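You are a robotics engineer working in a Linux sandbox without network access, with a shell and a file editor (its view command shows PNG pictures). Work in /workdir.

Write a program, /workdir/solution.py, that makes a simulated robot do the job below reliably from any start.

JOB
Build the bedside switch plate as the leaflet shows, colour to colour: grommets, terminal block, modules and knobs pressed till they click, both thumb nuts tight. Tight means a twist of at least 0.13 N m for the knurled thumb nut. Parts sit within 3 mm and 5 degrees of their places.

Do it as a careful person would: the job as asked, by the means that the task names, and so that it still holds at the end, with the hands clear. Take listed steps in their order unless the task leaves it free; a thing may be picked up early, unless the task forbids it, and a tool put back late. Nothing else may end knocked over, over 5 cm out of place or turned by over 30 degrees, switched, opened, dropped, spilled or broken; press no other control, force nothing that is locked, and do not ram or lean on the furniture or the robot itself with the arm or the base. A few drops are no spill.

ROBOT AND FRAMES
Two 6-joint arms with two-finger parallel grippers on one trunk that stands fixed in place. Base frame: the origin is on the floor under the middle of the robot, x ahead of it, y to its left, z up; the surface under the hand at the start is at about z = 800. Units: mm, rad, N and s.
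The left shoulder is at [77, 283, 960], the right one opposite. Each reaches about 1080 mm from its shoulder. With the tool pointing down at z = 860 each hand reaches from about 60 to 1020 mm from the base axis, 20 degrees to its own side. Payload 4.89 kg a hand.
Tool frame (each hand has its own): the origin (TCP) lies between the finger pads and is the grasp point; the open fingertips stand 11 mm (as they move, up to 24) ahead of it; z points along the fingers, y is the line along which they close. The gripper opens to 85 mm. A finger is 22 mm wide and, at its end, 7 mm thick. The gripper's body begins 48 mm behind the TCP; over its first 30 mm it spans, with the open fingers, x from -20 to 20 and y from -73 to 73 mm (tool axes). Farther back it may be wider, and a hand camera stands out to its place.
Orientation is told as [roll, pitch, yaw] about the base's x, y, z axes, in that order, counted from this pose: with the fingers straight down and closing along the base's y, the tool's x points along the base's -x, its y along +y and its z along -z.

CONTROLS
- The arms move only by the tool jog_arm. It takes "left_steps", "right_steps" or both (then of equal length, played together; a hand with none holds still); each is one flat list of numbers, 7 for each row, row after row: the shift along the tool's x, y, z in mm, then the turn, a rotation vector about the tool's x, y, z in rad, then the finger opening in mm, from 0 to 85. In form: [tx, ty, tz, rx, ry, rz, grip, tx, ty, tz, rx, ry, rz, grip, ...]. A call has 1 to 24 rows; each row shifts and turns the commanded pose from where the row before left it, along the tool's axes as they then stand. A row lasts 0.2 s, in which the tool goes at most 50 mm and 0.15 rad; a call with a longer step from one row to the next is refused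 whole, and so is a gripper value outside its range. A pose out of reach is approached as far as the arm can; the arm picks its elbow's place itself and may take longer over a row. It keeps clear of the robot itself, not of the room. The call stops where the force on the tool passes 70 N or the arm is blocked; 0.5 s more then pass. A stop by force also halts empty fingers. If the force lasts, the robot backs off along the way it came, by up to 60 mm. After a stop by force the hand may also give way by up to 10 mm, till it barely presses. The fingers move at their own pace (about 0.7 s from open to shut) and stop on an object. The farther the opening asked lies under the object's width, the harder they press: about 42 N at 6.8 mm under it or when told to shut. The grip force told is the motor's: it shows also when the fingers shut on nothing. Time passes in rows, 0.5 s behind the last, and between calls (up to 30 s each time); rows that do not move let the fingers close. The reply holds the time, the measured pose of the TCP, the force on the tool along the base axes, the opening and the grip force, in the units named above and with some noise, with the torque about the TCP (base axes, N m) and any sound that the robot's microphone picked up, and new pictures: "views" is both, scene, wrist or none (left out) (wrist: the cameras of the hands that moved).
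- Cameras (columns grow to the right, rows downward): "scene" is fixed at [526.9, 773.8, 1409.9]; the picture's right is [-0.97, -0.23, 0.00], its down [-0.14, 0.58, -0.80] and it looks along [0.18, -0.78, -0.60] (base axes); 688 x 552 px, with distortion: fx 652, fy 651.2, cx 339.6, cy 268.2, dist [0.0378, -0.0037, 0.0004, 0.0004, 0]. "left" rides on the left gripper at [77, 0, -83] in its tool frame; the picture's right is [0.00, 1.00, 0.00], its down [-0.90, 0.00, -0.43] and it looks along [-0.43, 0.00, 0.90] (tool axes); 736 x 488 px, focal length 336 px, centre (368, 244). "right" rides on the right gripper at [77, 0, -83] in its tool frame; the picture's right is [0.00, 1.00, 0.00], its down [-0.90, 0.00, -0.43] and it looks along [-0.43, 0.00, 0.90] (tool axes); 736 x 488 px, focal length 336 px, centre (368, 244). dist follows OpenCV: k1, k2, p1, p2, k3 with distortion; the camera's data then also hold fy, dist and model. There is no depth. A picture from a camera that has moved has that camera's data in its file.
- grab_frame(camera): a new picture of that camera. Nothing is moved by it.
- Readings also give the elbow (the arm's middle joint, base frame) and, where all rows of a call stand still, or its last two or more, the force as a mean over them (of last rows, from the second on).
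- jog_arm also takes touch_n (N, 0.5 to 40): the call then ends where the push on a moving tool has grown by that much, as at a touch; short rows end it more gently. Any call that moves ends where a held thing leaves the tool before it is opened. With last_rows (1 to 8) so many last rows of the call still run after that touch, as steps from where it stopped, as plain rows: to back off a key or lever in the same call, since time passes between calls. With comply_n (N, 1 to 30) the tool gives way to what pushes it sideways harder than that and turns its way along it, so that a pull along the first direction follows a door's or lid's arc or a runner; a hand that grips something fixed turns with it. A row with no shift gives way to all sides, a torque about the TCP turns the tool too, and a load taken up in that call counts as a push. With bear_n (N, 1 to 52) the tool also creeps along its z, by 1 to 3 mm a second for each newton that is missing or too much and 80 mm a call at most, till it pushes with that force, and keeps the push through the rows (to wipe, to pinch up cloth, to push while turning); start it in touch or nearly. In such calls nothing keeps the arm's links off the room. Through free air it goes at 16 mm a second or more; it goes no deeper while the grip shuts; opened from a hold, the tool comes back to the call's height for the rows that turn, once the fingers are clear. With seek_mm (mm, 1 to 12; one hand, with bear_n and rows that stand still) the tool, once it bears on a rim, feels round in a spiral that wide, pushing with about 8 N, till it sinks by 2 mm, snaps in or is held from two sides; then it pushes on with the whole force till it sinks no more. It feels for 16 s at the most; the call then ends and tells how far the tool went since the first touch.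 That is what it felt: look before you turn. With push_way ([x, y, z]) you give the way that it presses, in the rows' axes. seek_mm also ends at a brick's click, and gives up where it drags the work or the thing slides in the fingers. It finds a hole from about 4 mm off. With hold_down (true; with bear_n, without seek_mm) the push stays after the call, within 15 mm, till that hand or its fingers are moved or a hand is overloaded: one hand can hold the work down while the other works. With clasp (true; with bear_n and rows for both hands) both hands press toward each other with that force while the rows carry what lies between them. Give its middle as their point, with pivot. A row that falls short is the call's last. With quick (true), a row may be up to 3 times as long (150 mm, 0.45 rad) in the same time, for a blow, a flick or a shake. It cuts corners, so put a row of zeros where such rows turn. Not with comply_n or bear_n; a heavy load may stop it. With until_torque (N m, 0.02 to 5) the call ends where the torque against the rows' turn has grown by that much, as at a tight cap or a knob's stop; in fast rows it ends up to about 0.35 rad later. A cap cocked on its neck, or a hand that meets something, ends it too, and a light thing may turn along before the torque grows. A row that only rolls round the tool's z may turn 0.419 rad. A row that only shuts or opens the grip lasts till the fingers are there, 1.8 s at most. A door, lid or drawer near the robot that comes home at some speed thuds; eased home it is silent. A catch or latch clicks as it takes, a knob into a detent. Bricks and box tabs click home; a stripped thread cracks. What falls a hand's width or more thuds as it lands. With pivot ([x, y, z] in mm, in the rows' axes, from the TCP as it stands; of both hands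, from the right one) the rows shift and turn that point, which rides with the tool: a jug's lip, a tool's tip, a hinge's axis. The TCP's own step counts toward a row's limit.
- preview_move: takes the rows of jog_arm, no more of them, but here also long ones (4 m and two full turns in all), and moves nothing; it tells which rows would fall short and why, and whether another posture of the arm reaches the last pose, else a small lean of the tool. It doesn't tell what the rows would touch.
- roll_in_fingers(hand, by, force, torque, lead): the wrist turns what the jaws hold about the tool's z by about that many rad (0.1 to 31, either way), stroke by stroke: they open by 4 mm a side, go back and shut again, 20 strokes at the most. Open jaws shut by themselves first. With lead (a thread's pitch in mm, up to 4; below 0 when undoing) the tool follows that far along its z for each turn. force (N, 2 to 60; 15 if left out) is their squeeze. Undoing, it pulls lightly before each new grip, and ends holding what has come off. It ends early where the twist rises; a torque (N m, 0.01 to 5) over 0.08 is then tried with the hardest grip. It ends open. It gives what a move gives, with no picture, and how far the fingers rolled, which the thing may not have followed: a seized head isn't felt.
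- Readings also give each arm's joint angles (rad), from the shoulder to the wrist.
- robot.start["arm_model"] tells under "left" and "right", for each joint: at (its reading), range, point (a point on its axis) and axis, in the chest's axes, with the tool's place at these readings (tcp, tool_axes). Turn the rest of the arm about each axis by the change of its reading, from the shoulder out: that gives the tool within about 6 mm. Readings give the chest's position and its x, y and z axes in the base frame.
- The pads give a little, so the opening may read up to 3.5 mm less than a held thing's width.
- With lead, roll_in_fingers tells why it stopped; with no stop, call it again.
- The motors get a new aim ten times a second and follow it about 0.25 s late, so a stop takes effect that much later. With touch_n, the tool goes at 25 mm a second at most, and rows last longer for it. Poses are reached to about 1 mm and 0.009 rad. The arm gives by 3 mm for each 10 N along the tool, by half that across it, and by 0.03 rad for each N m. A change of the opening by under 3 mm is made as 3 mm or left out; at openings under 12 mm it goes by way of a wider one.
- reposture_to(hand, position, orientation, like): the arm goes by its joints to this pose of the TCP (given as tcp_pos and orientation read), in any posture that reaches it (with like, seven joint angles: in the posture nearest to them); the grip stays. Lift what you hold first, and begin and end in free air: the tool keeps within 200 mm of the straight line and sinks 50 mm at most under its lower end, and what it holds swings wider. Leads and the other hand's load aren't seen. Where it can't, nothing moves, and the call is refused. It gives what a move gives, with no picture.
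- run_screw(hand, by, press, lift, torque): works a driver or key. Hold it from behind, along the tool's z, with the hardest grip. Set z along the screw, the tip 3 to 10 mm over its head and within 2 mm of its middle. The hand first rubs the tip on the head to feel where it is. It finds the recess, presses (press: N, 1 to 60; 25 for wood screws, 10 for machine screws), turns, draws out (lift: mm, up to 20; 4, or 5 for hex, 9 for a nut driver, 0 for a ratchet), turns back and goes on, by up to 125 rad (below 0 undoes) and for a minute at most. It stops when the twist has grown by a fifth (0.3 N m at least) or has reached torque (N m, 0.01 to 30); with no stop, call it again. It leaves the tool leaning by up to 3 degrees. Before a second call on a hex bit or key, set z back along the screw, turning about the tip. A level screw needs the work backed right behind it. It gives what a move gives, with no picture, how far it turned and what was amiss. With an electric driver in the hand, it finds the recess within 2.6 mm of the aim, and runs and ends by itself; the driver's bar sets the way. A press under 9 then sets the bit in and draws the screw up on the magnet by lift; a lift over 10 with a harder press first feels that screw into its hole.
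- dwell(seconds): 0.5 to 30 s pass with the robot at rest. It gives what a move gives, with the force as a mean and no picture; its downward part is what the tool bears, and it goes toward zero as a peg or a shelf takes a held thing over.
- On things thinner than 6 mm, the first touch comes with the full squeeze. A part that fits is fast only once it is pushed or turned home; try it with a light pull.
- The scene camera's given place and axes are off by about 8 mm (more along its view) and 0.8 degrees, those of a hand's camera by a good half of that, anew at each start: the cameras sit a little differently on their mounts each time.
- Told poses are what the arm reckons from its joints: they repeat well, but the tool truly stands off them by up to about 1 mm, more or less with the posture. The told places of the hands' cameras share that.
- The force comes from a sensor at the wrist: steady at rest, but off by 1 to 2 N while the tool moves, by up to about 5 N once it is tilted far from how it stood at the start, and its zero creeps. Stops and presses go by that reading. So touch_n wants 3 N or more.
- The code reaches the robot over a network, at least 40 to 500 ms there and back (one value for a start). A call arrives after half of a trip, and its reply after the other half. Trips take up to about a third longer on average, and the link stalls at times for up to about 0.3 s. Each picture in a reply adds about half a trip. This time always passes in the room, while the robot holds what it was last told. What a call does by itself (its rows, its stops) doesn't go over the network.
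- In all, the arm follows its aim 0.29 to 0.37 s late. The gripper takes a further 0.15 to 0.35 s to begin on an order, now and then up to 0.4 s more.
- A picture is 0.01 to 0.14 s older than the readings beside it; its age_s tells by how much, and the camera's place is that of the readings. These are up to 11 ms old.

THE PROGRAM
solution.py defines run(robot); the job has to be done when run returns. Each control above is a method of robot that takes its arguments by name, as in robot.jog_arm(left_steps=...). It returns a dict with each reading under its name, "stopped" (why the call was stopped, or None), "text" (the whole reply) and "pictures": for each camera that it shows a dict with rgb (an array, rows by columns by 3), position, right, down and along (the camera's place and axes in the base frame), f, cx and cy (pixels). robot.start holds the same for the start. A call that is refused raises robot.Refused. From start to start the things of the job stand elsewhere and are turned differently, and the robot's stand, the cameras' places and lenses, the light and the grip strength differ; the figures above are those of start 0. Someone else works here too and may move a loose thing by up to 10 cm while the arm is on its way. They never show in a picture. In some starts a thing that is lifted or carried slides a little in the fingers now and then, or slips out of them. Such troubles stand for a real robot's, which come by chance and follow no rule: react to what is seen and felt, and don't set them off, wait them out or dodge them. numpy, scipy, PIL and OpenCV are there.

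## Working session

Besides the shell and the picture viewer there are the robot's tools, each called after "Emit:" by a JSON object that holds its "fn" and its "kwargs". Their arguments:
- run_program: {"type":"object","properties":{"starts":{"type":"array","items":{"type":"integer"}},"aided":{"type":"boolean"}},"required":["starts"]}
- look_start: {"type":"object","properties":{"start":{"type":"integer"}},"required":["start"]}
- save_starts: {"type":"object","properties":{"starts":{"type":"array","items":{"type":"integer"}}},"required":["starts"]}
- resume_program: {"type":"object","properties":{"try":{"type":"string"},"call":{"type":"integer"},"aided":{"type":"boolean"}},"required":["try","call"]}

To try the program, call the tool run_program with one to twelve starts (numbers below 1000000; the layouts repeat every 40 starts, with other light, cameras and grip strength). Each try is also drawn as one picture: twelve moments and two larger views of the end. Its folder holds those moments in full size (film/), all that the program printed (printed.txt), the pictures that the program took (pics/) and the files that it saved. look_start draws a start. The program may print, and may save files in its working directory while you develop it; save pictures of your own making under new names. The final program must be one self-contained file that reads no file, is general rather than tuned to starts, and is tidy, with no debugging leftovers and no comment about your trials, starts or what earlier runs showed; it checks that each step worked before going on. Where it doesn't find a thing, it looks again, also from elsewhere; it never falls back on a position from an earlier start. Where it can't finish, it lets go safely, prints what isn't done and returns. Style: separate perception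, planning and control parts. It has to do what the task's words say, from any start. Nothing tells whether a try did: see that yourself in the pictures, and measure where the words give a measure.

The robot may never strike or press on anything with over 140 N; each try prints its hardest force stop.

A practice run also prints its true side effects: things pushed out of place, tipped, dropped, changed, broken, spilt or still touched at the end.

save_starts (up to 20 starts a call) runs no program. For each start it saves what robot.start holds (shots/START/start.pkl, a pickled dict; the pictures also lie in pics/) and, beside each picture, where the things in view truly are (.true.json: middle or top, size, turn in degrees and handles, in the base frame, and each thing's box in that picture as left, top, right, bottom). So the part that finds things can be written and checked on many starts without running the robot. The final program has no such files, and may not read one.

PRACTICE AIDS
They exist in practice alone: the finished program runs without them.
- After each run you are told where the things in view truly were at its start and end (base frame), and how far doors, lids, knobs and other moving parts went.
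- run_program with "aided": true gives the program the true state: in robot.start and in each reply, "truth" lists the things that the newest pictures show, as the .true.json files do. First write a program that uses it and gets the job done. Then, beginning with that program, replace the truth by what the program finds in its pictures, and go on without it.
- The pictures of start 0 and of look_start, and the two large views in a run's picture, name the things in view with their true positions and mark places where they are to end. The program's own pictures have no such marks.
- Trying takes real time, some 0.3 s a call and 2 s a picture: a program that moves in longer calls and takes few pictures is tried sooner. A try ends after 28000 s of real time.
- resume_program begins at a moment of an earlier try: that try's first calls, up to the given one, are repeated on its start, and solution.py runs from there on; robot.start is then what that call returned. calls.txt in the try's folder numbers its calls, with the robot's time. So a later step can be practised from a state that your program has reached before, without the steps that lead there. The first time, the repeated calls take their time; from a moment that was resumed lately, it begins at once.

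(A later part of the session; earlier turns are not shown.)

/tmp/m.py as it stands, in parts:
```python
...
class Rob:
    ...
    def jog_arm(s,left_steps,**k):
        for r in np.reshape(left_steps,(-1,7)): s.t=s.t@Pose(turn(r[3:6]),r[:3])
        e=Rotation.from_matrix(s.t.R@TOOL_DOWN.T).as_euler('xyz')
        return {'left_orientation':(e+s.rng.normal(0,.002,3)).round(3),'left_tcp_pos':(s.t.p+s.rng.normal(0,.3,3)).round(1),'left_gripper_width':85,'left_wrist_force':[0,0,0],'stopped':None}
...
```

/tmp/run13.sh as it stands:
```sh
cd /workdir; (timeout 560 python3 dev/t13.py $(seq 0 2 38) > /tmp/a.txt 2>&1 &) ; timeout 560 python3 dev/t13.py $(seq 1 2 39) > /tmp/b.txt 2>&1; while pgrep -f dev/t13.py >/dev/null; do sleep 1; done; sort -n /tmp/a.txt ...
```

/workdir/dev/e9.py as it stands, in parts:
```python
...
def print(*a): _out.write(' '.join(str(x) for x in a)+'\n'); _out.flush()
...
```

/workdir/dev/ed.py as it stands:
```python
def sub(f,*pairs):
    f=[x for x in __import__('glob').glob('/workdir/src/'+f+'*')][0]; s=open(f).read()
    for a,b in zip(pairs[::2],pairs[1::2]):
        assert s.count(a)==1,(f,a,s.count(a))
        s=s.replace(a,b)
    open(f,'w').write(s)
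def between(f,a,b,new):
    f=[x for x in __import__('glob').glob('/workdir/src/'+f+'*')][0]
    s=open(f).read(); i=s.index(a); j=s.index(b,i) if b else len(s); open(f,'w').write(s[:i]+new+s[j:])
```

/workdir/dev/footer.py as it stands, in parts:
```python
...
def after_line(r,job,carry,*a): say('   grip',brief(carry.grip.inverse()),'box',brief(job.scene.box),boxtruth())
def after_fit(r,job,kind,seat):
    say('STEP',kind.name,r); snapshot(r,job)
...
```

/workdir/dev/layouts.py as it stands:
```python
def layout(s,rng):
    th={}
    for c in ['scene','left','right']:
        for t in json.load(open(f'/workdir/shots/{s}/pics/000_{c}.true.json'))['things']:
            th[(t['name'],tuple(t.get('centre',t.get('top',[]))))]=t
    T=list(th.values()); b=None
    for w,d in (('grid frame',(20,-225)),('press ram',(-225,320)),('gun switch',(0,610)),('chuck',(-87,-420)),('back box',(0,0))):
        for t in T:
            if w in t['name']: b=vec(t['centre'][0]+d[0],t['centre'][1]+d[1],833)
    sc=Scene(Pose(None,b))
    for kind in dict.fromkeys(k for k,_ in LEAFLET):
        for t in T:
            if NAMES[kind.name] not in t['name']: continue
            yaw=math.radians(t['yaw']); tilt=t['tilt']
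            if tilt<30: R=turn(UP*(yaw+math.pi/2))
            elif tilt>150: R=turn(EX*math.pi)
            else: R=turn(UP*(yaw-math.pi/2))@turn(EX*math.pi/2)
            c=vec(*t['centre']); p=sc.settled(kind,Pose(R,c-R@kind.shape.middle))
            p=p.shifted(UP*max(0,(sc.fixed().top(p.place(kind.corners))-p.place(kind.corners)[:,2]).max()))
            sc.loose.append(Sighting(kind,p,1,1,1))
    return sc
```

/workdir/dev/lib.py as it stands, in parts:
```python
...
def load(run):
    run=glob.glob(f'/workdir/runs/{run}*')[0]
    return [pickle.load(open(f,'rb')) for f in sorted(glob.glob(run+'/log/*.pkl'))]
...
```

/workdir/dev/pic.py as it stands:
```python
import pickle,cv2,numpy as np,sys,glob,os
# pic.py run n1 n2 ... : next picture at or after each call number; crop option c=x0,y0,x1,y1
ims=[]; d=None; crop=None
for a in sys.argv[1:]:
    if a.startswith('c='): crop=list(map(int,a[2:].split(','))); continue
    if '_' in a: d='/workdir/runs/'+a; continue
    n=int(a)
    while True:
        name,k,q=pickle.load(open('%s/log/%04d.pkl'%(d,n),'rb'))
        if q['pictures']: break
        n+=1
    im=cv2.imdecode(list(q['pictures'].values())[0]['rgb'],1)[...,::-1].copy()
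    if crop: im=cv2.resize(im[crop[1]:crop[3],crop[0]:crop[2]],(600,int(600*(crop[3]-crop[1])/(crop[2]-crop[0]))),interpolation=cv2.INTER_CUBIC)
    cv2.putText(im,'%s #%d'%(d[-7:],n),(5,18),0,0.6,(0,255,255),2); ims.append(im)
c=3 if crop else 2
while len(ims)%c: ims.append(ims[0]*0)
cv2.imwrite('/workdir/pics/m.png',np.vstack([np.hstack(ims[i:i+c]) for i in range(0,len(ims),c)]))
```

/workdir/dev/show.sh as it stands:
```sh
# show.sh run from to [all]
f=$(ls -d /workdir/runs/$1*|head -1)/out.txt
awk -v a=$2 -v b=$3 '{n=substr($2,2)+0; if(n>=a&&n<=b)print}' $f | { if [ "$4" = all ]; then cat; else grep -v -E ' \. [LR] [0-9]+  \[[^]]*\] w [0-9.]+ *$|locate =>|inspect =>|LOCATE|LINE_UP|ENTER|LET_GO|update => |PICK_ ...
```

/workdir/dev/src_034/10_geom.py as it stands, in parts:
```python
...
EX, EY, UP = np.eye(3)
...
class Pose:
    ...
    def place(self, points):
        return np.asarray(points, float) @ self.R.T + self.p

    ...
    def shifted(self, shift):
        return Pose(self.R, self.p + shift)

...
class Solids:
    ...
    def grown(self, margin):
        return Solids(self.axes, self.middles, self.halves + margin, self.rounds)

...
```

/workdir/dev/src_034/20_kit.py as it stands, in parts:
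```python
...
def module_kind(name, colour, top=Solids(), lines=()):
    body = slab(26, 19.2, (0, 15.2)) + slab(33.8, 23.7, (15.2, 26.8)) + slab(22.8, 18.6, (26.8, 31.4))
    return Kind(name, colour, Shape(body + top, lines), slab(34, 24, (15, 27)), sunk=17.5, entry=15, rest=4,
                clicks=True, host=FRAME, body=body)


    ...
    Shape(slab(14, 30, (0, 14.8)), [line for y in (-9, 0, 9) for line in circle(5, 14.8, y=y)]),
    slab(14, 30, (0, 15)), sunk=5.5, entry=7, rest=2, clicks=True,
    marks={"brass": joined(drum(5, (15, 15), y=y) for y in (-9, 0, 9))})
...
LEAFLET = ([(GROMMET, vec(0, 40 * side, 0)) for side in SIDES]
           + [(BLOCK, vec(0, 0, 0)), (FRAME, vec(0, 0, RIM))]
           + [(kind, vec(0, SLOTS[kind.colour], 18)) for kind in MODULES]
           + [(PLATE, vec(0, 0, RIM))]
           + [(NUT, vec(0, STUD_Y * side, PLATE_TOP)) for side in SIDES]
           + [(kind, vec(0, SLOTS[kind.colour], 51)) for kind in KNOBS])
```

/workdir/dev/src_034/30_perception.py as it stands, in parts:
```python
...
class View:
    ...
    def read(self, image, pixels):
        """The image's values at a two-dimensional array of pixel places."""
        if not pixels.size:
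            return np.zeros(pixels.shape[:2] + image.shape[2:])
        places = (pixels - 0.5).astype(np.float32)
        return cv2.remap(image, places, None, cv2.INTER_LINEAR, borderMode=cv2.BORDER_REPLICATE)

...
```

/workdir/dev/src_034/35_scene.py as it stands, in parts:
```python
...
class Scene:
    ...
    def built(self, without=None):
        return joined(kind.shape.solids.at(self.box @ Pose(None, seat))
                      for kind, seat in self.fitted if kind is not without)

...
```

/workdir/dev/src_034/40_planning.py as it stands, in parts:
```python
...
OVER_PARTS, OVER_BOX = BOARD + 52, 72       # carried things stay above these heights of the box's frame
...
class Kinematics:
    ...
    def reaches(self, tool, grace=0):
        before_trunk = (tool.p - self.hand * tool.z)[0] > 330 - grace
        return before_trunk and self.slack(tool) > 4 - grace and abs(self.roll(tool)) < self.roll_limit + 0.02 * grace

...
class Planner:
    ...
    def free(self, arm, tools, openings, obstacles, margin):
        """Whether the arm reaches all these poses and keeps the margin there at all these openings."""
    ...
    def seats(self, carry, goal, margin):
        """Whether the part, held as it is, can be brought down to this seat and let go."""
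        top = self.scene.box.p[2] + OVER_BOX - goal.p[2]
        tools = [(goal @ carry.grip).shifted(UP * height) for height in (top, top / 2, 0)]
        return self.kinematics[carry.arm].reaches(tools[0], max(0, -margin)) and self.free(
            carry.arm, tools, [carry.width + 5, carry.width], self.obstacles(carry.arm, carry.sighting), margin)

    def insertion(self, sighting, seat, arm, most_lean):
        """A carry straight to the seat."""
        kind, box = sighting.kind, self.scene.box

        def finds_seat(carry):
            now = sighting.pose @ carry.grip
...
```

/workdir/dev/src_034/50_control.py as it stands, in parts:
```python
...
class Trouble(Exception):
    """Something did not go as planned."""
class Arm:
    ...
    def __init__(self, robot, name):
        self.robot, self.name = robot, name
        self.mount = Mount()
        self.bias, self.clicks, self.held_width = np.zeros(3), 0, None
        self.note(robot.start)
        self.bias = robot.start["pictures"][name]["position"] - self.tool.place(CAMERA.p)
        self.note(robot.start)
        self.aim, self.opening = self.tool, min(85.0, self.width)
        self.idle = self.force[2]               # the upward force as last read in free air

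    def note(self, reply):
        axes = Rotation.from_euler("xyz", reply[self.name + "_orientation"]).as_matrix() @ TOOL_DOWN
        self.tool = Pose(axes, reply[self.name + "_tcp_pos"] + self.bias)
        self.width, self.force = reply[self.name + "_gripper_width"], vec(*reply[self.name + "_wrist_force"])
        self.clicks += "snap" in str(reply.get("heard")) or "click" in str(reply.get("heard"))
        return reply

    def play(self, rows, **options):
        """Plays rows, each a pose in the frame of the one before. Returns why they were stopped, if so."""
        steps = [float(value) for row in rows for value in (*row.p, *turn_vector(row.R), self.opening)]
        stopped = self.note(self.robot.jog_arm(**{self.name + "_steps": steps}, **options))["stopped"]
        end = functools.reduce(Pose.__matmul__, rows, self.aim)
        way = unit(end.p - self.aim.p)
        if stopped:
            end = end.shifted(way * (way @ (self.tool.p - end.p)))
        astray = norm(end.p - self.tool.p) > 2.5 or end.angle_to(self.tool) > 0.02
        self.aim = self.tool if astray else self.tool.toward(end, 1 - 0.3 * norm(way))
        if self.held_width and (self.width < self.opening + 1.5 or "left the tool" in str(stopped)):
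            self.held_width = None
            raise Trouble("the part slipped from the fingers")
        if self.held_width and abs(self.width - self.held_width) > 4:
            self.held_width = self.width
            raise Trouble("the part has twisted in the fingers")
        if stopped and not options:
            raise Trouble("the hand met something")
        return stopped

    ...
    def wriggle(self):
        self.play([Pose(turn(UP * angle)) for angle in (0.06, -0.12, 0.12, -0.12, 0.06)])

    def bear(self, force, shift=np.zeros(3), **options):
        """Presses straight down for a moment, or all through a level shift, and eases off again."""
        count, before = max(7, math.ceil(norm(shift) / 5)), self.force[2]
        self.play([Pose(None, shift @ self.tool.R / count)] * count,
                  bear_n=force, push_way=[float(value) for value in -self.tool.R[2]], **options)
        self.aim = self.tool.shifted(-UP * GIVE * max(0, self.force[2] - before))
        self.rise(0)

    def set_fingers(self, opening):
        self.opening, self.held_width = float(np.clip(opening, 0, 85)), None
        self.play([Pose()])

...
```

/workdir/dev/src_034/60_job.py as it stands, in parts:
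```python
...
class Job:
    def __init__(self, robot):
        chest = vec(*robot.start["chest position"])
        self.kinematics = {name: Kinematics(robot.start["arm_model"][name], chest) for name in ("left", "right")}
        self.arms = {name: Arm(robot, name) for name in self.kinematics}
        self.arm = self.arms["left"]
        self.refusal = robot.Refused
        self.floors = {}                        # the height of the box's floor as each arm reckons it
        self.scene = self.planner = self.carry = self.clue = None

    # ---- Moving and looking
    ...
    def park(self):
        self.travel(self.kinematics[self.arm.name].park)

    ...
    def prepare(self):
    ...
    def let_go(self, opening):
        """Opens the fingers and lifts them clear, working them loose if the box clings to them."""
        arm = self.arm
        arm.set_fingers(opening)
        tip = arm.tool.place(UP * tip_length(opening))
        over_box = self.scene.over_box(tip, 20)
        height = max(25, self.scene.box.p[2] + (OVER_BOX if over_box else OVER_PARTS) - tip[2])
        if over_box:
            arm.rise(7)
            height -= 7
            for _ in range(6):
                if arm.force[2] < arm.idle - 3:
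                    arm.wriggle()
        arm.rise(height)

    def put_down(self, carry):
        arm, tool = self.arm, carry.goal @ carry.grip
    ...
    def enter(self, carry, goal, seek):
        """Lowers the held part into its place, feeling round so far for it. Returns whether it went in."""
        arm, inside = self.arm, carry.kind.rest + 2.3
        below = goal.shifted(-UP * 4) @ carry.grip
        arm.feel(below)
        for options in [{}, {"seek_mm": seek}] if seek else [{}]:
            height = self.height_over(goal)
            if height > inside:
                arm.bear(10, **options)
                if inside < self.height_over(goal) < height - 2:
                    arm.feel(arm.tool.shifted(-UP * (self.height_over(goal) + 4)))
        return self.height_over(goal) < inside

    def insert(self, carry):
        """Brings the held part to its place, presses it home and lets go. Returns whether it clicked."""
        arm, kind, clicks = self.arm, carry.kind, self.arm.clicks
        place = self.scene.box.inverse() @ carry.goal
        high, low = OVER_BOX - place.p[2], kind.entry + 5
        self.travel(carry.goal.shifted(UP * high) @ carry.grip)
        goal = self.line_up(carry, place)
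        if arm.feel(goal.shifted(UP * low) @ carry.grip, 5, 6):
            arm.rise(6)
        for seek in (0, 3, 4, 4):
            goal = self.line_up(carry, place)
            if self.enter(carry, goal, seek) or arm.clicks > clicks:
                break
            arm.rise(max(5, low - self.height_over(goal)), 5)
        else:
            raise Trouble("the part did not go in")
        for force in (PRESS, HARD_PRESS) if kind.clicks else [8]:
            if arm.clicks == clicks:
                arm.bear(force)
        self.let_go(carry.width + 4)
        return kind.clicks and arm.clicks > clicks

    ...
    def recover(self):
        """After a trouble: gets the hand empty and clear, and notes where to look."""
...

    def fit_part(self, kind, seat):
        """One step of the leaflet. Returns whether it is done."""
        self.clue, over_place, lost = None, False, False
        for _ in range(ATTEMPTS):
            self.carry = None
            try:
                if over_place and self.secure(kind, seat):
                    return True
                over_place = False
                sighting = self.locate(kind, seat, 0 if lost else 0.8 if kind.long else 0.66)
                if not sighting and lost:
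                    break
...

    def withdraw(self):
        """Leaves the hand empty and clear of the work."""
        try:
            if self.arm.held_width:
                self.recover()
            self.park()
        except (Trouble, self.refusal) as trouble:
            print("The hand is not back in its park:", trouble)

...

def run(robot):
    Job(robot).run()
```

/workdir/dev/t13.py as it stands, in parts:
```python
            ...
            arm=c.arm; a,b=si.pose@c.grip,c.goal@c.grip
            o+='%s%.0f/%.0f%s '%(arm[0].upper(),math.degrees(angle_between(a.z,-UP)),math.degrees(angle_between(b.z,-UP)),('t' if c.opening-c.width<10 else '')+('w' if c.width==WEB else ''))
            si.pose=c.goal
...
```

```bash
cd /workdir && export OMP_NUM_THREADS=1 && cat > /tmp/e.py <<'EOF'
exec(open('/workdir/dev/ed.py').read())
sub('40','''        """Whether the part, held as it is, can be brought down to this seat and let go."""
        top = self.scene.box.p[2] + OVER_BOX - goal.p[2]
        tools = [(goal @ carry.grip).shifted(UP * height) for height in (top, top / 2, 0)]
        return self.kinematics[carry.arm].reaches(tools[0], max(0, -margin)) and self.free(
            carry.arm, tools, [carry.width + 5, carry.width], self.obstacles(carry.arm, carry.sighting), margin)
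''','''        """Whether the part, held as it is, can be brought down to this seat and let go.

        Fitted parts get more room, since a nudge from a finger unseats them.
        """
        top = self.scene.box.p[2] + OVER_BOX - goal.p[2]
        tools = [(goal @ carry.grip).shifted(UP * height) for height in (top, top / 2, 0)]
        if not self.kinematics[carry.arm].reaches(tools[0], max(0, -margin)):
            return False
        obstacles = self.obstacles(carry.arm, carry.sighting) + self.scene.built().grown(1.5)
        return self.free(carry.arm, tools, [carry.width + 5, carry.width], obstacles, margin)
''')
sub('20','sunk=17.5','sunk=18.5')
sub('20','sunk=5.5, entry=7','sunk=6.5, entry=7')
sub('50','''        self.bias, self.clicks, self.held_width = np.zeros(3), 0, None
''','''        self.bias, self.held_width = np.zeros(3), None
        self.clicks, self.pops = 0, 0           # how often a part was heard to snap in, and to come out again
''')
sub('50','''        self.clicks += "snap" in str(reply.get("heard")) or "click" in str(reply.get("heard"))
''','''        self.squeeze, heard = reply[self.name + "_grasp_force"], str(reply.get("heard"))
        self.clicks += "snap" in heard or "click" in heard
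        self.pops += "pop" in heard
''')
sub('60','''        """Opens the fingers and lifts them clear, working them loose if the box clings to them."""''',
'''        """Opens the fingers and lifts them clear, working them loose if the work clings to them."""''')
sub('60','''            for _ in range(6):
                if arm.force[2] < arm.idle - 3:
                    arm.wriggle()
''','''            for _ in range(6):
                if opening and arm.squeeze > 0.7:
                    arm.set_fingers(arm.opening + 5)
                elif arm.force[2] < arm.idle - 3:
                    arm.wriggle()
''')
sub('60','''    def fit_part(self, kind, seat):
        """One step of the leaflet. Returns whether it is done."""
        self.clue, over_place, lost = None, False, False
''','''    def fit_part(self, kind, seat, over_place=False):
        """One step of the leaflet, for a part that may be over its place already. Returns whether it is done."""
        self.clue, lost = self.scene.box.place(seat) if over_place else None, False
''')
between('60','    def withdraw(self):','def run(robot):','''    def fasten_again(self):
        """If a part was heard to pop out, goes over those that click in and lie open. Returns whether all hold."""
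        steps = self.scene.fitted
        uncovered = list(itertools.takewhile(lambda step: step[0].clicks, reversed(steps)))
        for _ in range(4):
            pops = sum(arm.pops for arm in self.arms.values())
            if pops == self.pops_seen_to:
                return True
            self.pops_seen_to = pops
            if not uncovered:
                print("A covered part was heard to come loose.")
            for step in uncovered:
                self.scene.fitted = [other for other in steps if other is not step]
                if not self.fit_part(*step, over_place=True):
                    return False
                self.scene.fitted = steps
        return False

    def build(self):
        self.prepare()
        for step in LEAFLET:
            if not self.fit_part(*step):
                break
            self.scene.fitted.append(step)
            if not self.fasten_again():
                break

    def withdraw(self):
        """Leaves the hand empty and clear of the work."""
        try:
            if self.arm.held_width:
                self.recover()
            self.park()
        except (Trouble, self.refusal) as trouble:
            print("The hand is not back in its park:", trouble)

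    def run(self):
        try:
            self.build()
        except Exception as error:
            print("Stopped:", error)
        self.withdraw()
        done = self.scene.fitted if self.scene else []
        left = [step[0].name for step in LEAFLET if not any(step is other for other in done)]
        print("Not done: " + ", ".join(left) if left else "The switch plate is built.")


''')
sub('60','''        self.floors = {}                        # the height of the box's floor as each arm reckons it
''','''        self.floors = {}                        # the height of the box's floor as each arm reckons it
        self.pops_seen_to = 0
''')
EOF
python3 /tmp/e.py; tail -30 src/60_job.py; sed -i 's/def after_fit(r,job,kind,seat):/def after_fit(r,job,kind,seat,**k):/' dev/footer.py; bash /tmp/run13.sh > /tmp/c.txt; diff <(sort -n /tmp/a0.txt /tmp/b0.txt | sed 's/ [0-9]*s max [0-9.]*//' | tr ' ' '\n') <(sort -n /tmp/a.txt /tmp/b.txt | sed 's/ [0-9]*s max [0-9.]*//' | tr ' ' '\n') | grep -c '^>' ; grep -E 'terb|FAIL' /tmp/c.txt
```

```text
        self.prepare()
        for step in LEAFLET:
            if not self.fit_part(*step):
                break
            self.scene.fitted.append(step)
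            if not self.fasten_again():
                break

    def withdraw(self):
        """Leaves the hand empty and clear of the work."""
        try:
            if self.arm.held_width:
                self.recover()
            self.park()
        except (Trouble, self.refusal) as trouble:
            print("The hand is not back in its park:", trouble)

    def run(self):
        try:
            self.build()
        except Exception as error:
            print("Stopped:", error)
        self.withdraw()
        done = self.scene.fitted if self.scene else []
        left = [step[0].name for step in LEAFLET if not any(step is other for other in done)]
        print("Not done: " + ", ".join(left) if left else "The switch plate is built.")


def run(robot):
    Job(robot).run()
6
9 [850. 140.] 10s max 1.6 terb:L8/8 rocs:R15/15 L30/60 L redd:Sl(-50,0) L8/8 L53/38 L blud:R R45/45 L chac:L15/15t L53/38 L facf:L thun:L thun:L45/45 R53/38 L redk:L7/7 bluk:L 
15 [900.  90.] 31s max 4.6 grog:L15/15 terb:L8/8 rocs:Sr(-57,57) R38/38 R53/38 L redd:R R45/45 L8/8 blud:R8/8 R38/53 L15/15 chac:R38/53 L30/30 facf:L30/30w L thun:L thun:R15/15 redk:L7/7 bluk:R8/7 R L53/38 L15/15 
18 [850. -10.] 7s max 1.2 grog:R terb:L8/8 rocs:L53/38 L redd:R23/23 R53/38 R8/8 blud:R R53/38 R chac:R R53/38 R facf:L thun:R7/7 thun:R redk:R7/7 bluk:R 
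21 [750.  90.] 8s max 1.5 terb:Lt rocs:R53/38 R redd:R R53/38 R blud:R L53/38 L chac:L L53/38 L facf:L thun:R7/7t thun:R redk:R bluk:R 
24 [750.  90.] 12s max 3.9 terb:Lt rocs:Sr(-40,0) R L53/38 L redd:L L45/45 L blud:R R45/45t R chac:R30/60 R facf:L thun:R7/7 thun:R redk:R bluk:Rt R45/45 R 
28 [700.  40.] 7s max 2.3 terb:Lt rocs:R R53/38 R redd:R38/53 R blud:R R45/45 R chac:R45/45 R facf:L thun:R thun:R redk:R bluk:R 
31 [850. -60.] 8s max 1.2 grog:R grog:R7/7 terb:R grif:R23/23w R rocs:R53/38 R redd:R38/53 R blud:R R53/38 R chac:R R53/38 R facf:L thun:R7/7 thun:R redk:R bluk:R15/15t R38/53 R 
```

```bash
cd /workdir && grep -n 'INSERT Carry(.* terminal block lean [0-9]* w 14' runs/0{23,29,31,34}_*/out.txt | cut -c1-150; grep -n TROUBLE runs/034_start130/out.txt runs/034_start138/out.txt | cut -c1-160
```

```text
runs/023_start51/out.txt:183: 236.5 #122   INSERT Carry(right terminal block lean 0 w 14/30 -> [750. -10. 833.] lean 0 final grip [ 0.   0.3 29.7])
runs/023_start61/out.txt:186: 251.0 #126   INSERT Carry(left terminal block lean 0 w 14/30 -> [751.  90. 834.] lean 0 final grip [ 0.   0.  33.8])
runs/023_start71/out.txt:185: 268.1 #124   INSERT Carry(right terminal block lean 0 w 14/30 -> [850. -60. 833.] lean 0 final grip [ 0.   0.4 29.9])
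runs/034_start131/out.txt:221: 292.6 #151   INSERT Carry(left terminal block lean 0 w 14/21 -> [751. -10. 834.] lean 0 final grip [ 0.  -4.6 29.8])
runs/034_start130/out.txt:643: 789.8 #400   TROUBLE in insert : the part has twisted in the fingers
runs/034_start130/out.txt:762: 914.1 #470   TROUBLE in insert : the part slipped from the fingers
runs/034_start138/out.txt:170: 280.6 #122   TROUBLE in insert : the part slipped from the fingers
```

```bash
cd /workdir && export OMP_NUM_THREADS=1 && diff <(sort -n /tmp/a0.txt /tmp/b0.txt | sed 's/ [0-9]*s max [0-9.]*//' ) <(sort -n /tmp/a.txt /tmp/b.txt | sed 's/ [0-9]*s max [0-9.]*//' ) | grep '^[<>]' | cut -c1-230; bash dev/show.sh 034_start130 385 402 all; bash dev/show.sh 034_start138 112 124 all;  bash dev/show.sh 034_start131 151 162 all
```

```text
< 4 [850. -60.] grog:R grog:R terb:L8/8 grif:R23/23w R rocs:R53/38 R redd:R30/60 R blud:R45/45 R chac:R15/15 R53/38 R facf:L thun:R7/7 thun:R redk:R bluk:R 
> 4 [850. -60.] grog:R grog:R terb:L R8/8 grif:R23/23w R rocs:R53/38 R redd:R30/60 R blud:R45/45 R chac:R15/15 R53/38 R facf:L thun:R7/7 thun:R redk:R bluk:R 
< 9 [850. 140.] grog:L grog:L terb:L grif:L rocs:R15/15 L30/60 L redd:Sl(-50,0) L8/8 L53/38 L blud:R R45/45 L chac:L15/15t L53/38 L facf:L thun:L thun:L45/45 R53/38 L redk:L7/7 bluk:L 
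> 9 [850. 140.] grog:L grog:L terb:L8/8 grif:L rocs:R15/15 L30/60 L redd:Sl(-50,0) L8/8 L53/38 L blud:R R45/45 L chac:L15/15t L53/38 L facf:L thun:L thun:L45/45 R53/38 L redk:L7/7 bluk:L 
< 15 [900.  90.] grog:L grog:L15/15 terb:L8/8 grif:L rocs:Sr(-57,57) R38/38 R53/38 L redd:R R45/45 L8/8 blud:R8/8 R38/53 L15/15 chac:R38/53 L15/15 facf:L30/30w L thun:L thun:R15/15 redk:L7/7 bluk:R8/7 R L53/38 L15/15 
> 15 [900.  90.] grog:L grog:L15/15 terb:L8/8 grif:L rocs:Sr(-57,57) R38/38 R53/38 L redd:R R45/45 L8/8 blud:R8/8 R38/53 L15/15 chac:R38/53 L30/30 facf:L30/30w L thun:L thun:R15/15 redk:L7/7 bluk:R8/7 R L53/38 L15/15 
< 24 [750.  90.] grog:L grog:L terb:L grif:L rocs:Sr(-40,0) R L53/38 L redd:L L45/45 L blud:R R45/45t R chac:R30/60 R facf:L thun:R7/7 thun:R redk:R bluk:Rt R45/45 R 
> 24 [750.  90.] grog:L grog:L terb:Lt grif:L rocs:Sr(-40,0) R L53/38 L redd:L L45/45 L blud:R R45/45t R chac:R30/60 R facf:L thun:R7/7 thun:R redk:R bluk:Rt R45/45 R 
< 28 [700.  40.] grog:L grog:L terb:L8/8 grif:L rocs:R R53/38 R redd:R38/53 R blud:R R45/45 R chac:R45/45 R facf:L thun:R thun:R redk:R bluk:R 
> 28 [700.  40.] grog:L grog:L terb:Lt grif:L rocs:R R53/38 R redd:R38/53 R blud:R R45/45 R chac:R45/45 R facf:L thun:R thun:R redk:R bluk:R 
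 767.8 #385 . L 1 {'touch_n': 6} [799.0, -39.8, 853.4] w 49.9 
 769.2 #386 . L 1 [799.1, -39.8, 853.4] w 33.9 
 770.5 #387 . L 2 {'touch_n': 12} [799.2, -39.6, 861.5] w 33.9 
 770.5 #387 INSERT Carry(left charger lean 0 w 34/50 -> [799. 97. 852.] lean 0 final grip [ 0. 0. 40.9])
 771.8 #388 . L 2 [799.6, -39.7, 905.8] w 33.9 
 774.3 #389 . L 8 [799.6, 97.3, 946.7] w 33.9 
 774.3 #389 LINE_UP Carry(left charger lean 0 w 34/50 -> [799. 97. 852.] lean 0 final grip [ 0. 0. 40.9]) P[ -0. -42. 18.] r[0.2 0. 0. ]
 774.3 #390 track => (P[799.8 97.4 899.4] r[ 1.2 -0. 0.6], 0.48) (0.0s)
 774.3 #390 track => (P[799.1 139.3 833.7] r[-0.2 0.1 0.6], 0.76) (0.1s)
 775.9 #391 . L 1 {'touch_n': 6} [800.5, 97.6, 947.4] w 33.9 
 776.9 #392 . L 1 {'touch_n': 6} [800.6, 97.6, 947.5] w 33.9 
 778.1 #393 . L 1 {'touch_n': 6} [800.0, 98.3, 947.5] w 33.9 
 778.1 #393 line_up => P[800.1 97.3 852. ] r[-0. 0.1 0.8] 
 778.1 #393 grip P[-0.6 -0.4 48.1] r[-126.6 126.7 -1.3] box P[799.1 139.3 833.7] r[-0.2 -0. 0.6] []
 780.1 #394 . L 6 {'touch_n': 6} [800.1, 97.9, 919.7] w 33.9 
 780.1 #394 LINE_UP Carry(left charger lean 1 w 34/50 -> [799. 97. 852.] lean 1 final grip [-0.3 0.5 48.1]) P[ -0. -42. 18.] r[0.2 0. 0. ]
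 780.1 #395 track => (P[800. 97.1 872.3] r[-0.3 0.1 1.1], 0.54) (0.0s)
 780.1 #395 track => (P[799. 139.5 833.8] r[-0.2 0.1 0.5], 0.76) (0.1s)
 781.7 #396 . L 1 {'touch_n': 6} [800.0, 97.9, 919.8] w 33.9 
 781.7 #396 line_up => P[800.1 97.5 852. ] r[-0.1 0.1 0.8] 
 781.7 #396 grip P[-0.6 -0.6 48.2] r[-126.5 126.6 -1.3] box P[799. 139.5 833.7] r[-0.2 -0. 0.5] []
 781.7 #396 ENTER Carry(left charger lean 1 w 34/50 -> [799. 97. 852.] lean 1 final grip [-0.5 0.5 48.2]) P[800.1 97.5 852. ] r[-0.1 0.1 0.8] 0
 783.5 #397 . L 10 {'touch_n': 4.5} [799.8, 98.5, 912.4] w 33.9 | stopped in row 6 (left hand): TOUCH; the commanded pose now lies on the row's line, as far along as th
 785.8 #398 . L 7 {'bear_n': 10} [800.3, 98.4, 899.9] w 33.9 F [-1.3 0.3 9.8] 
 786.9 #399 . L 1 [800.3, 98.5, 900.2] w 33.9 
 786.9 #399 enter => True 
 789.8 #400 . L 7 {'bear_n': 32} [800.2, 98.4, 900.5] w 28.9 F [-2.2 -1.6 32.5] HEARD snap 
 789.8 #400 TROUBLE in insert : the part has twisted in the fingers
 789.8 #400 RECOVER
 789.8 #400 SET_ASIDE
 789.8 #400 PUT_DOWN Carry(left charger lean 1 w 34/50 -> [712. 319. 813.] lean 1 final grip [-0.5 0.5 48.2])
 791.4 #401 . L 3 [799.8, 98.7, 936.0] w 28.9 
 794.6 #402 . L 12 [711.9, 319.4, 912.6] w 28.9 
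 262.9 #112 . R 14 [761.5, 156.6, 900.3] w 85.1 
 262.9 #113 update => None (0.6s)
 262.9 #113 grommet [766. 171. 820.] sc 1.24 e 0.73 f 0.91 tilt 0
 262.9 #113 inspect => grommet [766. 171. 820.] sc 1.24 e 0.73 f 0.91 tilt 0 
 262.9 #113 locate => grommet [766. 171. 820.] sc 1.24 e 0.73 f 0.91 tilt 0 
 262.9 #113 plan => Carry(right grommet lean 8 w 19/35 -> [850. -50. 833.] lean 7 final grip [ 1. 3.9 32.7]) (0.3s)
 262.9 #113 PICK_UP Carry(right grommet lean 8 w 19/35 -> [850. -50. 833.] lean 7 final grip [ 1. 3.9 32.7])
 269.2 #114 . R 22 [770.0, 172.1, 888.1] w 35.3 
 270.2 #115 . R 1 [769.9, 172.0, 880.7] w 35.3 
 270.2 #116 track => (P[765.9 170.8 812.2] r[ 0. -0. -47.9], 0.72) (0.0s)
 272.7 #117 . R 7 {'touch_n': 6} [768.9, 171.7, 846.4] w 35.3 
 273.6 #118 . R 1 {'touch_n': 6} [768.9, 171.6, 844.4] w 35.3 
 275.1 #119 . R 1 [769.0, 171.5, 844.3] w 18.4 
 276.4 #120 . R 3 {'touch_n': 12} [769.6, 171.8, 852.3] w 18.4 
 276.4 #120 INSERT Carry(right grommet lean 7 w 19/35 -> [850. -50. 833.] lean 7 final grip [ 1. 4. 31.7])
 277.7 #121 . R 2 [769.8, 171.9, 895.3] w 18.4 
 280.6 #122 . R 14 [828.5, 10.9, 936.6] w 11.2 | stopped in row 11 (right hand): the held thing left the tool; the commanded pose is now the measured one
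 280.6 #122 TROUBLE in insert : the part slipped from the fingers
 280.6 #122 RECOVER
 280.6 #122 LET_GO 23.00
 281.8 #123 . R 1 [828.5, 10.9, 936.6] w 23.2 
 282.8 #124 . R 1 [828.5, 11.0, 943.9] w 23.2 
 292.6 #151 . L 2 {'touch_n': 12} [669.0, -22.6, 850.5] w 14.0 
 292.6 #151 INSERT Carry(left terminal block lean 0 w 14/21 -> [751. -10. 834.] lean 0 final grip [ 0. -4.6 29.8])
 294.0 #152 . L 3 [669.0, -21.7, 906.6] w 14.0 
 296.6 #153 . L 9 [750.7, -5.9, 935.2] w 14.0 
 296.6 #153 LINE_UP Carry(left terminal block lean 0 w 14/21 -> [751. -10. 834.] lean 0 final grip [ 0. -4.6 29.8]) P[0. 0. 0.] r[ -0.2 0.1 -180. ]
 296.6 #154 track => (P[751. -10.2 905.6] r[ -0. 0.1 179.5], 0.76) (0.0s)
 296.6 #154 track => (P[750.8 -10.2 833.9] r[-0.1 -0.1 -0.6], 0.83) (0.1s)
 298.1 #155 . L 1 {'touch_n': 6} [750.6, -5.8, 935.0] w 14.0 
 298.1 #155 line_up => P[750.8 -10.2 833.9] r[ 0. -0. 179.4] 
 298.1 #155 grip P[-4.5 0.2 29.7] r[-127.3 127.2 -0.1] box P[750.8 -10.2 833.9] r[-0.1 -0.1 -0.6] []
 301.3 #156 . L 12 {'touch_n': 6} [750.6, -5.3, 875.0] w 14.0 
 301.3 #156 LINE_UP Carry(left terminal block lean 0 w 14/21 -> [751. -10. 834.] lean 0 final grip [ 0.2 -4.5 29.7]) P[0. 0. 0.] r[ -0.2 0.1 -180. ]
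 301.3 #157 track => (P[751. -10. 845.9] r[ -0. -0.1 179.5], 0.73) (0.0s)
 301.3 #157 track => (P[751. -10.4 834.1] r[-0.1 -0.2 -0.6], 0.74) (0.1s)
 302.8 #158 . L 1 {'touch_n': 6} [750.6, -5.3, 875.2] w 14.0 
 303.8 #159 . L 1 {'touch_n': 6} [750.6, -5.3, 875.2] w 14.0 
 304.8 #160 . L 1 {'touch_n': 6} [750.6, -5.3, 875.2] w 14.0 
 304.8 #160 line_up => P[751. -10.4 834.1] r[ -0.1 0.1 179.4] 
 304.8 #160 grip P[-4.5 0.2 29.8] r[ 127.3 -127.2 0. ] box P[751. -10.4 833.9] r[-0.1 -0.1 -0.6] []
 304.8 #160 ENTER Carry(left terminal block lean 0 w 14/21 -> [751. -10. 834.] lean 0 final grip [ 0.2 -4.5 29.8]) P[751. -10.4 834.1] r[ -0.1 0.1 179.4] 0
 306.9 #161 . L 7 {'touch_n': 4.5} [750.4, -6.1, 865.8] w 14.0 | stopped in row 7 (left hand): TOUCH; the commanded pose now lies on the row's line, as far along as th
 306.9 #161 enter => True 
 309.1 #162 . L 7 {'bear_n': 32} [750.4, -6.1, 863.2] w 14.0 F [-6.5 3.8 30.2] HEARD snap 
```

```bash
cd /workdir && bash dev/show.sh 034_start130 402 452 | head -70; python3 - <<'EOF'
import pickle
for n in range(398,408):
    name,k,r=pickle.load(open('/workdir/runs/034_start130/log/%04d.pkl'%n,'rb'))
    print(n,name,r.get('left_tcp_pos'),r.get('left_wrist_force'),r.get('left_gripper_width'),r.get('left_grasp_force'),r.get('heard'),k.get('left_steps',[])[-1:])
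EOF
```

```text
 798.2 #404 . L 8 {'touch_n': 4.5} [712.3, 319.8, 868.6] w 28.9 
 800.2 #405 . L 9 {'touch_n': 4} [712.4, 319.5, 862.3] w 28.9 | stopped in row 7 (left hand): TOUCH; the commanded pose now lies on the row's line, as far along as th
 803.2 #407 plan => Carry(left charger lean 0 w 34/50 -> [799. 98. 852.] lean 0 final grip [ 0. -0. 40.8]) (0.1s)
 803.2 #407 INSPECT charger [713. 319. 828.] sc 1.00 e 1.00 f 1.00 tilt 0
 809.5 #411 charger [711. 318. 829.] sc 0.96 e 0.66 f 0.61 tilt 0
 809.5 #411 plan => Carry(left charger lean 0 w 34/50 -> [799. 98. 852.] lean 0 final grip [ 0. 0. 40.8]) (0.1s)
 815.0 #413 track => (P[711.5 318.1 813.2] r[ 0.1 -0. -0.3], 0.64) (0.0s)
 817.6 #414 . L 7 {'touch_n': 6} [711.8, 318.0, 854.8] w 49.9 
 818.7 #415 . L 1 {'touch_n': 6} [711.8, 318.2, 854.0] w 49.9 
 822.1 #417 . L 2 {'touch_n': 12} [711.5, 318.2, 861.4] w 33.9 
 826.7 #420 track => (P[799.8 97.7 906.1] r[-0.3 -0.2 0.6], 0.44) (0.0s)
 826.7 #420 track => (P[798.9 139.2 833.7] r[-0.3 0.1 0.5], 0.57) (0.1s)
 828.2 #421 . L 1 {'touch_n': 6} [800.3, 95.8, 947.1] w 33.9 
 828.2 #421 line_up => P[800.5 96. 851.9] r[-0.1 0.1 0.6] 
 828.2 #421 grip P[-0.4 -0.3 41.2] r[ 127.2 -127.3 -0.1] box P[798.9 139.2 833.7] r[-0.2 -0. 0.5] []
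 830.3 #422 . L 7 {'touch_n': 6} [800.8, 95.6, 925.8] w 33.9 | stopped in row 7 (left hand): TOUCH; the commanded pose now lies on the row's line, as far along as th
 831.4 #424 track => (P[800.7 95.7 890.7] r[-0.2 0.1 0.5], 0.47) (0.0s)
 831.4 #424 track => (P[798.9 139.2 833.6] r[-0.2 0. 0.6], 0.58) (0.1s)
 833.0 #425 . L 1 {'touch_n': 6} [800.1, 94.8, 931.7] w 33.9 
 833.0 #425 line_up => P[800. 95. 851.7] r[-0.1 0. 1.2] 
 833.0 #425 grip P[-0.5 -0.4 41.2] r[ 127.1 -127.2 -0.3] box P[798.9 139.2 833.7] r[-0.2 -0. 0.6] []
 834.7 #426 . L 18 {'touch_n': 4.5} [800.5, 94.7, 925.7] w 33.9 | stopped in row 5 (left hand): TOUCH; the commanded pose now lies on the row's line, as far along as th
 836.9 #427 . L 7 {'bear_n': 10} [800.7, 94.6, 925.7] w 33.9 F [-1.4 0.1 7.5] 
 838.0 #428 . L 1 [800.4, 94.9, 925.7] w 33.9 F [ 0.5 -1.7 2.6] 
 838.0 #428 enter => False 
 839.3 #430 track => (P[799.8 95.6 888.7] r[-0.2 0.1 1.3], 0.47) (0.0s)
 839.3 #430 track => (P[799.2 139.3 833.6] r[-0.3 0. 0.4], 0.59) (0.1s)
 840.9 #431 . L 1 {'touch_n': 6} [800.1, 95.4, 929.2] w 33.9 
 840.9 #431 line_up => P[800.3 95.5 852. ] r[-0. 0.1 0.4] 
 840.9 #431 grip P[-0.4 -0.3 41.2] r[ 127.1 -127.1 -0.5] box P[799.2 139.3 833.7] r[-0.2 -0. 0.4] []
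 842.4 #432 . L 17 {'touch_n': 4.5} [800.1, 95.2, 925.9] w 33.9 | stopped in row 4 (left hand): TOUCH; the commanded pose now lies on the row's line, as far along as th
 844.8 #433 . L 7 {'bear_n': 10} [800.2, 95.2, 925.8] w 33.9 F [-1.4 0.9 9.2] 
 851.8 #435 . L 7 {'bear_n': 10, 'seek_mm': 3} [800.0, 97.0, 893.1] w 33.9 | stopped in row 7 (left hand): it sank and bears again, or is held from two sides; the commanded pose is now the m
 853.0 #436 enter => True 
 855.3 #437 . L 7 {'bear_n': 32} [800.0, 96.9, 890.0] w 33.9 F [-4.9 1.8 27.5] 
 858.6 #439 . L 7 {'bear_n': 45} [800.5, 96.8, 889.1] w 33.9 F [-8.1 3.6 43.9] 
 859.9 #440 . L 2 [800.4, 97.1, 889.2] w 33.9 F [ 0.6 -0.8 2.3] 
 865.1 #443 insert => False 
 865.1 #443 SECURE charger [ 0. -42. 18.]
 865.1 #443 SEE_SEATED charger [ 0. -42. 18.]
 871.3 #447 track => (P[799.4 139.2 833.7] r[-0.1 0.1 0.6], 0.71) (0.2s)
 871.3 #447 see_seated => in box P[ 0.2 -41.7 18.7] r[ 0.9 -0.2 0.1] e 0.68 f 0.52 
 871.3 #447 PRESS_FROM_ABOVE charger P[ 0.2 -41.7 18.7] r[ 0.9 -0.2 0.1] [ 0. -42. 18.]
 880.3 #450 . L 9 {'touch_n': 4.5} [799.9, 97.3, 907.1] w 0.0 | stopped in row 9 (left hand): TOUCH; the commanded pose now lies on the row's line, as far along as th
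 882.6 #451 . L 7 {'bear_n': 45} [799.9, 97.2, 906.7] w 0.0 F [-6.8 1.1 45.3] 
 883.9 #452 . L 2 [800.4, 97.5, 907.0] w 0.0 F [ 1. -1.8 2.9] 
398 jog_arm [800.3, 98.4, 899.9] [-1.3, 0.3, 9.8] 33.9 27.4 None [26.0]
399 jog_arm [800.3, 98.5, 900.2] [0.3, -0.1, 1.3] 33.9 27.2 None [26.0]
400 jog_arm [800.2, 98.4, 900.5] [-2.2, -1.6, 32.5] 28.9 17.5 snap [26.0]
401 jog_arm [799.8, 98.7, 936.0] [-0.6, 0.1, -2.2] 28.9 18.9 None [26.0]
402 jog_arm [711.9, 319.4, 912.6] [0.2, -0.7, -1.0] 28.9 19.3 None [26.0]
403 jog_arm [711.9, 319.6, 905.4] [-0.3, -0.4, -0.8] 28.9 18.5 None [26.0]
404 jog_arm [712.3, 319.8, 868.6] [0.0, -0.7, -1.3] 28.9 18.7 None [26.0]
405 jog_arm [712.4, 319.5, 862.3] [0.3, 0.2, 0.9] 28.9 18.5 None [26.0]
406 jog_arm [712.3, 319.6, 862.3] [-0.3, 0.0, -0.3] 49.9 0.0 None [50.0]
407 jog_arm [711.9, 319.3, 887.2] [0.3, -0.4, -0.6] 49.9 0.1 None [50.0]
```

```bash
cd /workdir && for d in runs/0{22,23,29,31,34}_*; do n=$(grep -c 'HEARD.*snap' $d/out.txt); s=$(grep -E 'STEP (grommet|terminal|rocker|red|blue|charger).* True' -c $d/out.txt); [ $n != $s ] && echo $d snaps $n steps $s; done; grep -c 'HEARD snap, snap' runs/0{22,23,29,31,34}_*/out.txt | grep -v ':0'; python3 dev/pic.py c=200,130,540,400 034_start130 395 420 424 430 445 446
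```

```text
runs/023_start62 snaps 3 steps 4
```

View /workdir/pics/m.png

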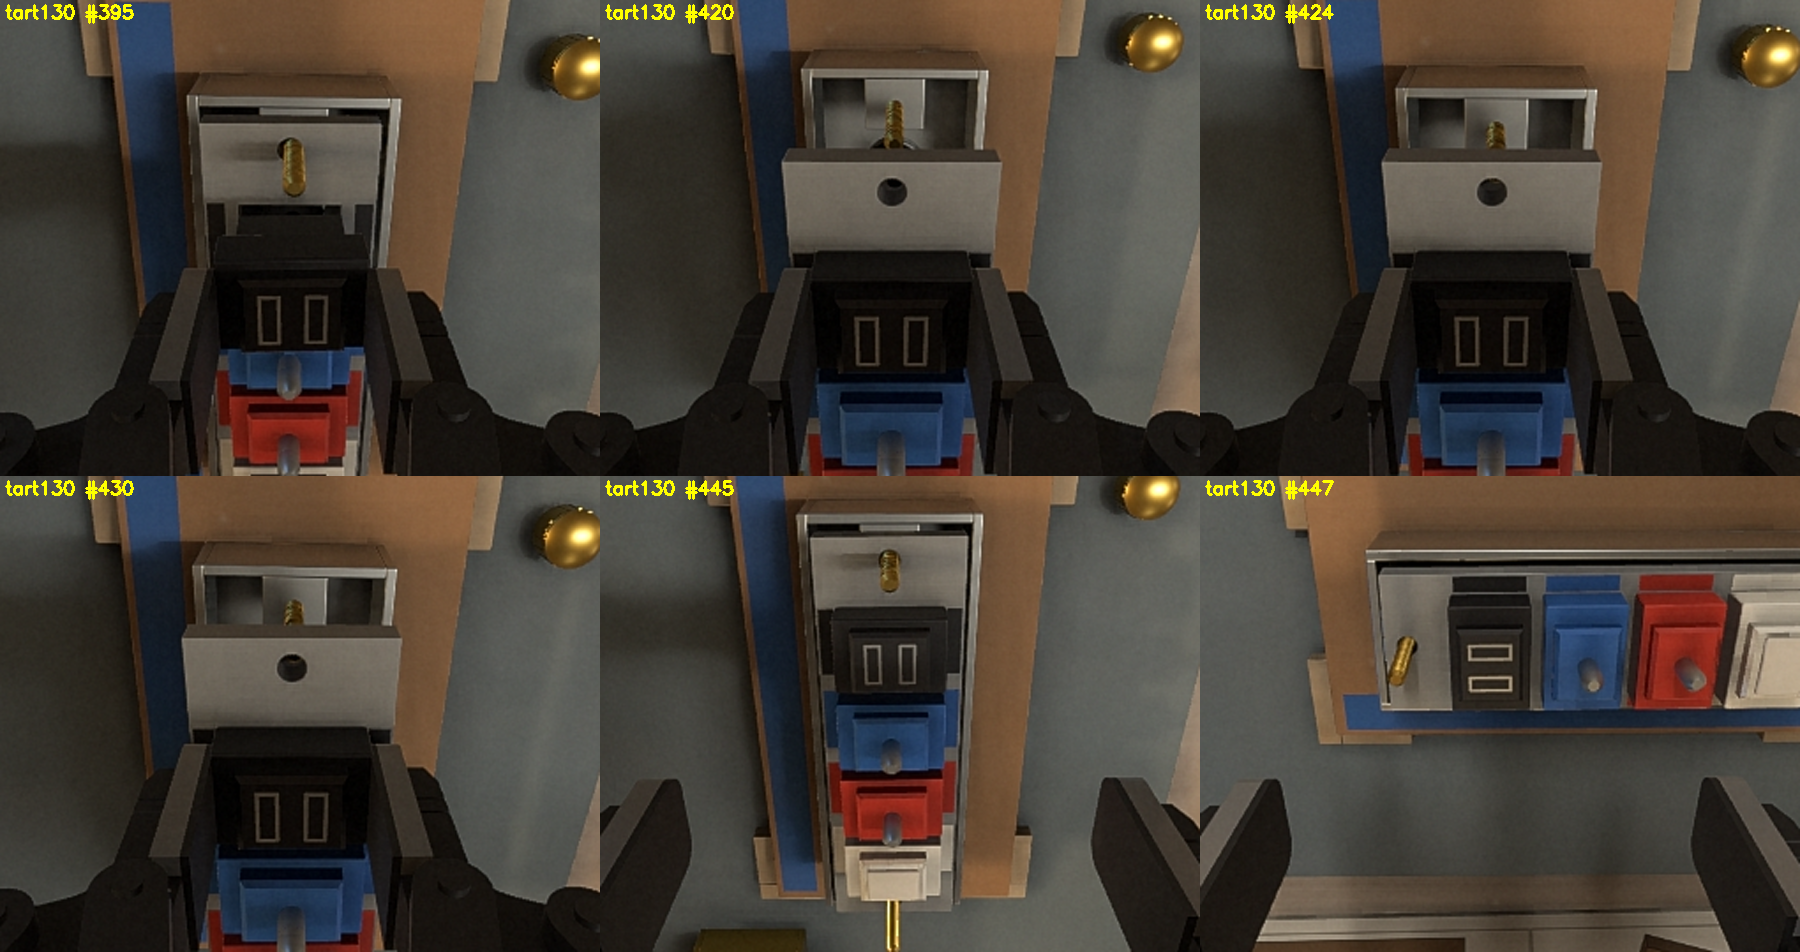

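```bash
cd /workdir && export OMP_NUM_THREADS=1 && cat > /tmp/e.py <<'EOF'
exec(open('/workdir/dev/ed.py').read())
sub('50','''        stopped = self.note(self.robot.jog_arm(**{self.name + "_steps": steps}, **options))["stopped"]
''','''        clicks = self.clicks
        stopped = self.note(self.robot.jog_arm(**{self.name + "_steps": steps}, **options))["stopped"]
''')
sub('50','''        if self.held_width and (self.width < self.opening + 1.5 or''','''        if self.clicks > clicks:
            self.held_width = None              # what has clicked in is not to be carried off again
        if self.held_width and (self.width < self.opening + 1.5 or''')
sub('60','''            if height > inside:
                arm.bear(10, **options)
''','''            if height > inside and arm.held_width:
                arm.bear(10, **options)
''')
sub('60','''            raise Trouble("the part did not go in")
''','''            raise Trouble("the part did not go in")
        arm.held_width = None
''')
sub('40','self.scene.built().grown(1.5)','self.scene.built().grown(1.1)')
EOF
python3 /tmp/e.py; sed -i "s/+('w' if c.width==WEB else ''))/+('w' if c.width==WEB else '')+('WIDE' if c.final and kind is BLOCK and c.width>20 else ''))/" dev/t13.py; bash /tmp/run13.sh > /tmp/c.txt; diff <(sort -n /tmp/a0.txt /tmp/b0.txt | sed 's/ [0-9]*s max [0-9.]*//' ) <(sort -n /tmp/a.txt /tmp/b.txt | sed 's/ [0-9]*s max [0-9.]*//' ) | grep '^[>]' | cut -c1-230
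```

```text
> 4 [850. -60.] grog:R grog:R terb:L R8/8 grif:R23/23w R rocs:R53/38 R redd:R30/60 R blud:R45/45 R chac:R15/15 R53/38 R facf:L thun:R7/7 thun:R redk:R bluk:R 
> 9 [850. 140.] grog:L grog:L terb:L8/8 grif:L rocs:R15/15 L30/60 L redd:Sl(-50,0) L8/8 L53/38 L blud:R R45/45 L chac:L15/15t L53/38 L facf:L thun:L thun:L45/45 R53/38 L redk:L7/7 bluk:L 
> 24 [750.  90.] grog:L grog:L terb:Lt grif:L rocs:Sr(-40,0) R L53/38 L redd:L L45/45 L blud:R R45/45t R chac:R30/60 R facf:L thun:R7/7 thun:R redk:R bluk:Rt R45/45 R 
> 28 [700.  40.] grog:L grog:L terb:Lt grif:L rocs:R R53/38 R redd:R38/53 R blud:R R45/45 R chac:R45/45 R facf:L thun:R thun:R redk:R bluk:R 
```

```bash
cd /workdir && grep -h roll_in runs/034_*/out.txt runs/031_*/out.txt | sed -E 's/.*\| //; s/[0-9.]+/N/g' | sort | uniq -c; grep -n roll_in runs/034_start122/out.txt | cut -c1-260; python3 - <<'EOF'
import pickle,glob
for f in sorted(glob.glob('/workdir/runs/034_start122/log/*.pkl')):
    name,k,r=pickle.load(open(f,'rb'))
    if name=='roll_in_fingers': print(f[-8:],r['stopped'],'|',[l for l in r['text'].split('\n') if not l.startswith(('left','right','chest'))],{a:b for a,b in r.items() if 'roll' in a or 'torque' in a})
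EOF
cat dev/fliponly.py | head -30
```

```text
     13  N #N       N L roll_in_fingers {'by': N, 'force': N, 'torque': N, 'lead': N} [N, N, N] w N   
     15 N #N       N L roll_in_fingers {'by': N, 'force': N, 'torque': N, 'lead': N} [N, N, N] w N   
     14 N #N       N R roll_in_fingers {'by': N, 'force': N, 'torque': N, 'lead': N} [N, -N, N] w N   
      1 N #N       N R roll_in_fingers {'by': N, 'force': N, 'torque': N, 'lead': N} [N, N, N] w N   
     42 the twist at the wrist rose to the torque asked for
744: 902.6 #447       . L roll_in_fingers {'by': 31, 'force': 15, 'torque': 0.2, 'lead': 1.0} [699.4, 108.1, 911.7] w 28.8   
748: 985.0 #451       . L roll_in_fingers {'by': 31, 'force': 15, 'torque': 0.2, 'lead': 1.0} [699.7, 107.9, 910.9] w 28.8   | the twist at the wrist rose to the torque asked for
820:1118.5 #493       . R roll_in_fingers {'by': 31, 'force': 15, 'torque': 0.2, 'lead': 1.0} [701.5, -28.5, 912.9] w 28.8   
824:1200.5 #497       . R roll_in_fingers {'by': 31, 'force': 15, 'torque': 0.2, 'lead': 1.0} [699.2, -28.6, 911.2] w 28.8   | the twist at the wrist rose to the torque asked for
0447.pkl None | ['time: 902.6', 'fingers rolled: 20.246', 'strokes: 7'] {'left_torque': [0.06, 0.05, 0.02], 'right_torque': [0.0, 0.08, 0.02], 'fingers rolled': 20.246}
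0451.pkl the twist at the wrist rose to the torque asked for | ['time: 985.0', 'fingers rolled: 18.047', 'strokes: 8', 'stopped: the twist at the wrist rose to the torque asked for'] {'left_torque': [0.07, 0.1, 0.01], 'right_torque': [0.01, 0.07, 0.01], 'fingers rolled': 18.047}
0493.pkl None | ['time: 1118.5', 'fingers rolled: 19.548', 'strokes: 7'] {'left_torque': [0.03, 0.06, 0.0], 'right_torque': [-0.04, 0.02, 0.01], 'fingers rolled': 19.548}
0497.pkl the twist at the wrist rose to the torque asked for | ['time: 1200.5', 'fingers rolled: 18.151', 'strokes: 8', 'stopped: the twist at the wrist rose to the torque asked for'] {'left_torque': [0.14, 0.05, 0.0], 'right_torque': [-0.06, 0.03, 0.03], 'fingers rolled': 18.151}
# turns the frame and the plate face down with the program's own means, then back again
_done=set(); _loc=Job.locate; _put=Job.put_down; _pick=Job.pick_up
def locate(self,kind,seat,least):
    s=_loc(self,kind,seat,least)
    if s and kind not in _done: s.pose=s.pose.turned(s.pose.R[:,1]*math.pi,s.middle)
    return s
def put_down(self,carry):
    if carry.overturned: _done.add(carry.kind)
    return _put(self,carry)
Job.locate,Job.put_down=locate,put_down
def _run(self):
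    self.prepare()
    for kind,seat in (LEAFLET[3],LEAFLET[8]):
        print(kind.name,self.fit_part(kind,seat)); self.scene.fitted.append((kind,seat))
    self.park()
Job.run=_run
```

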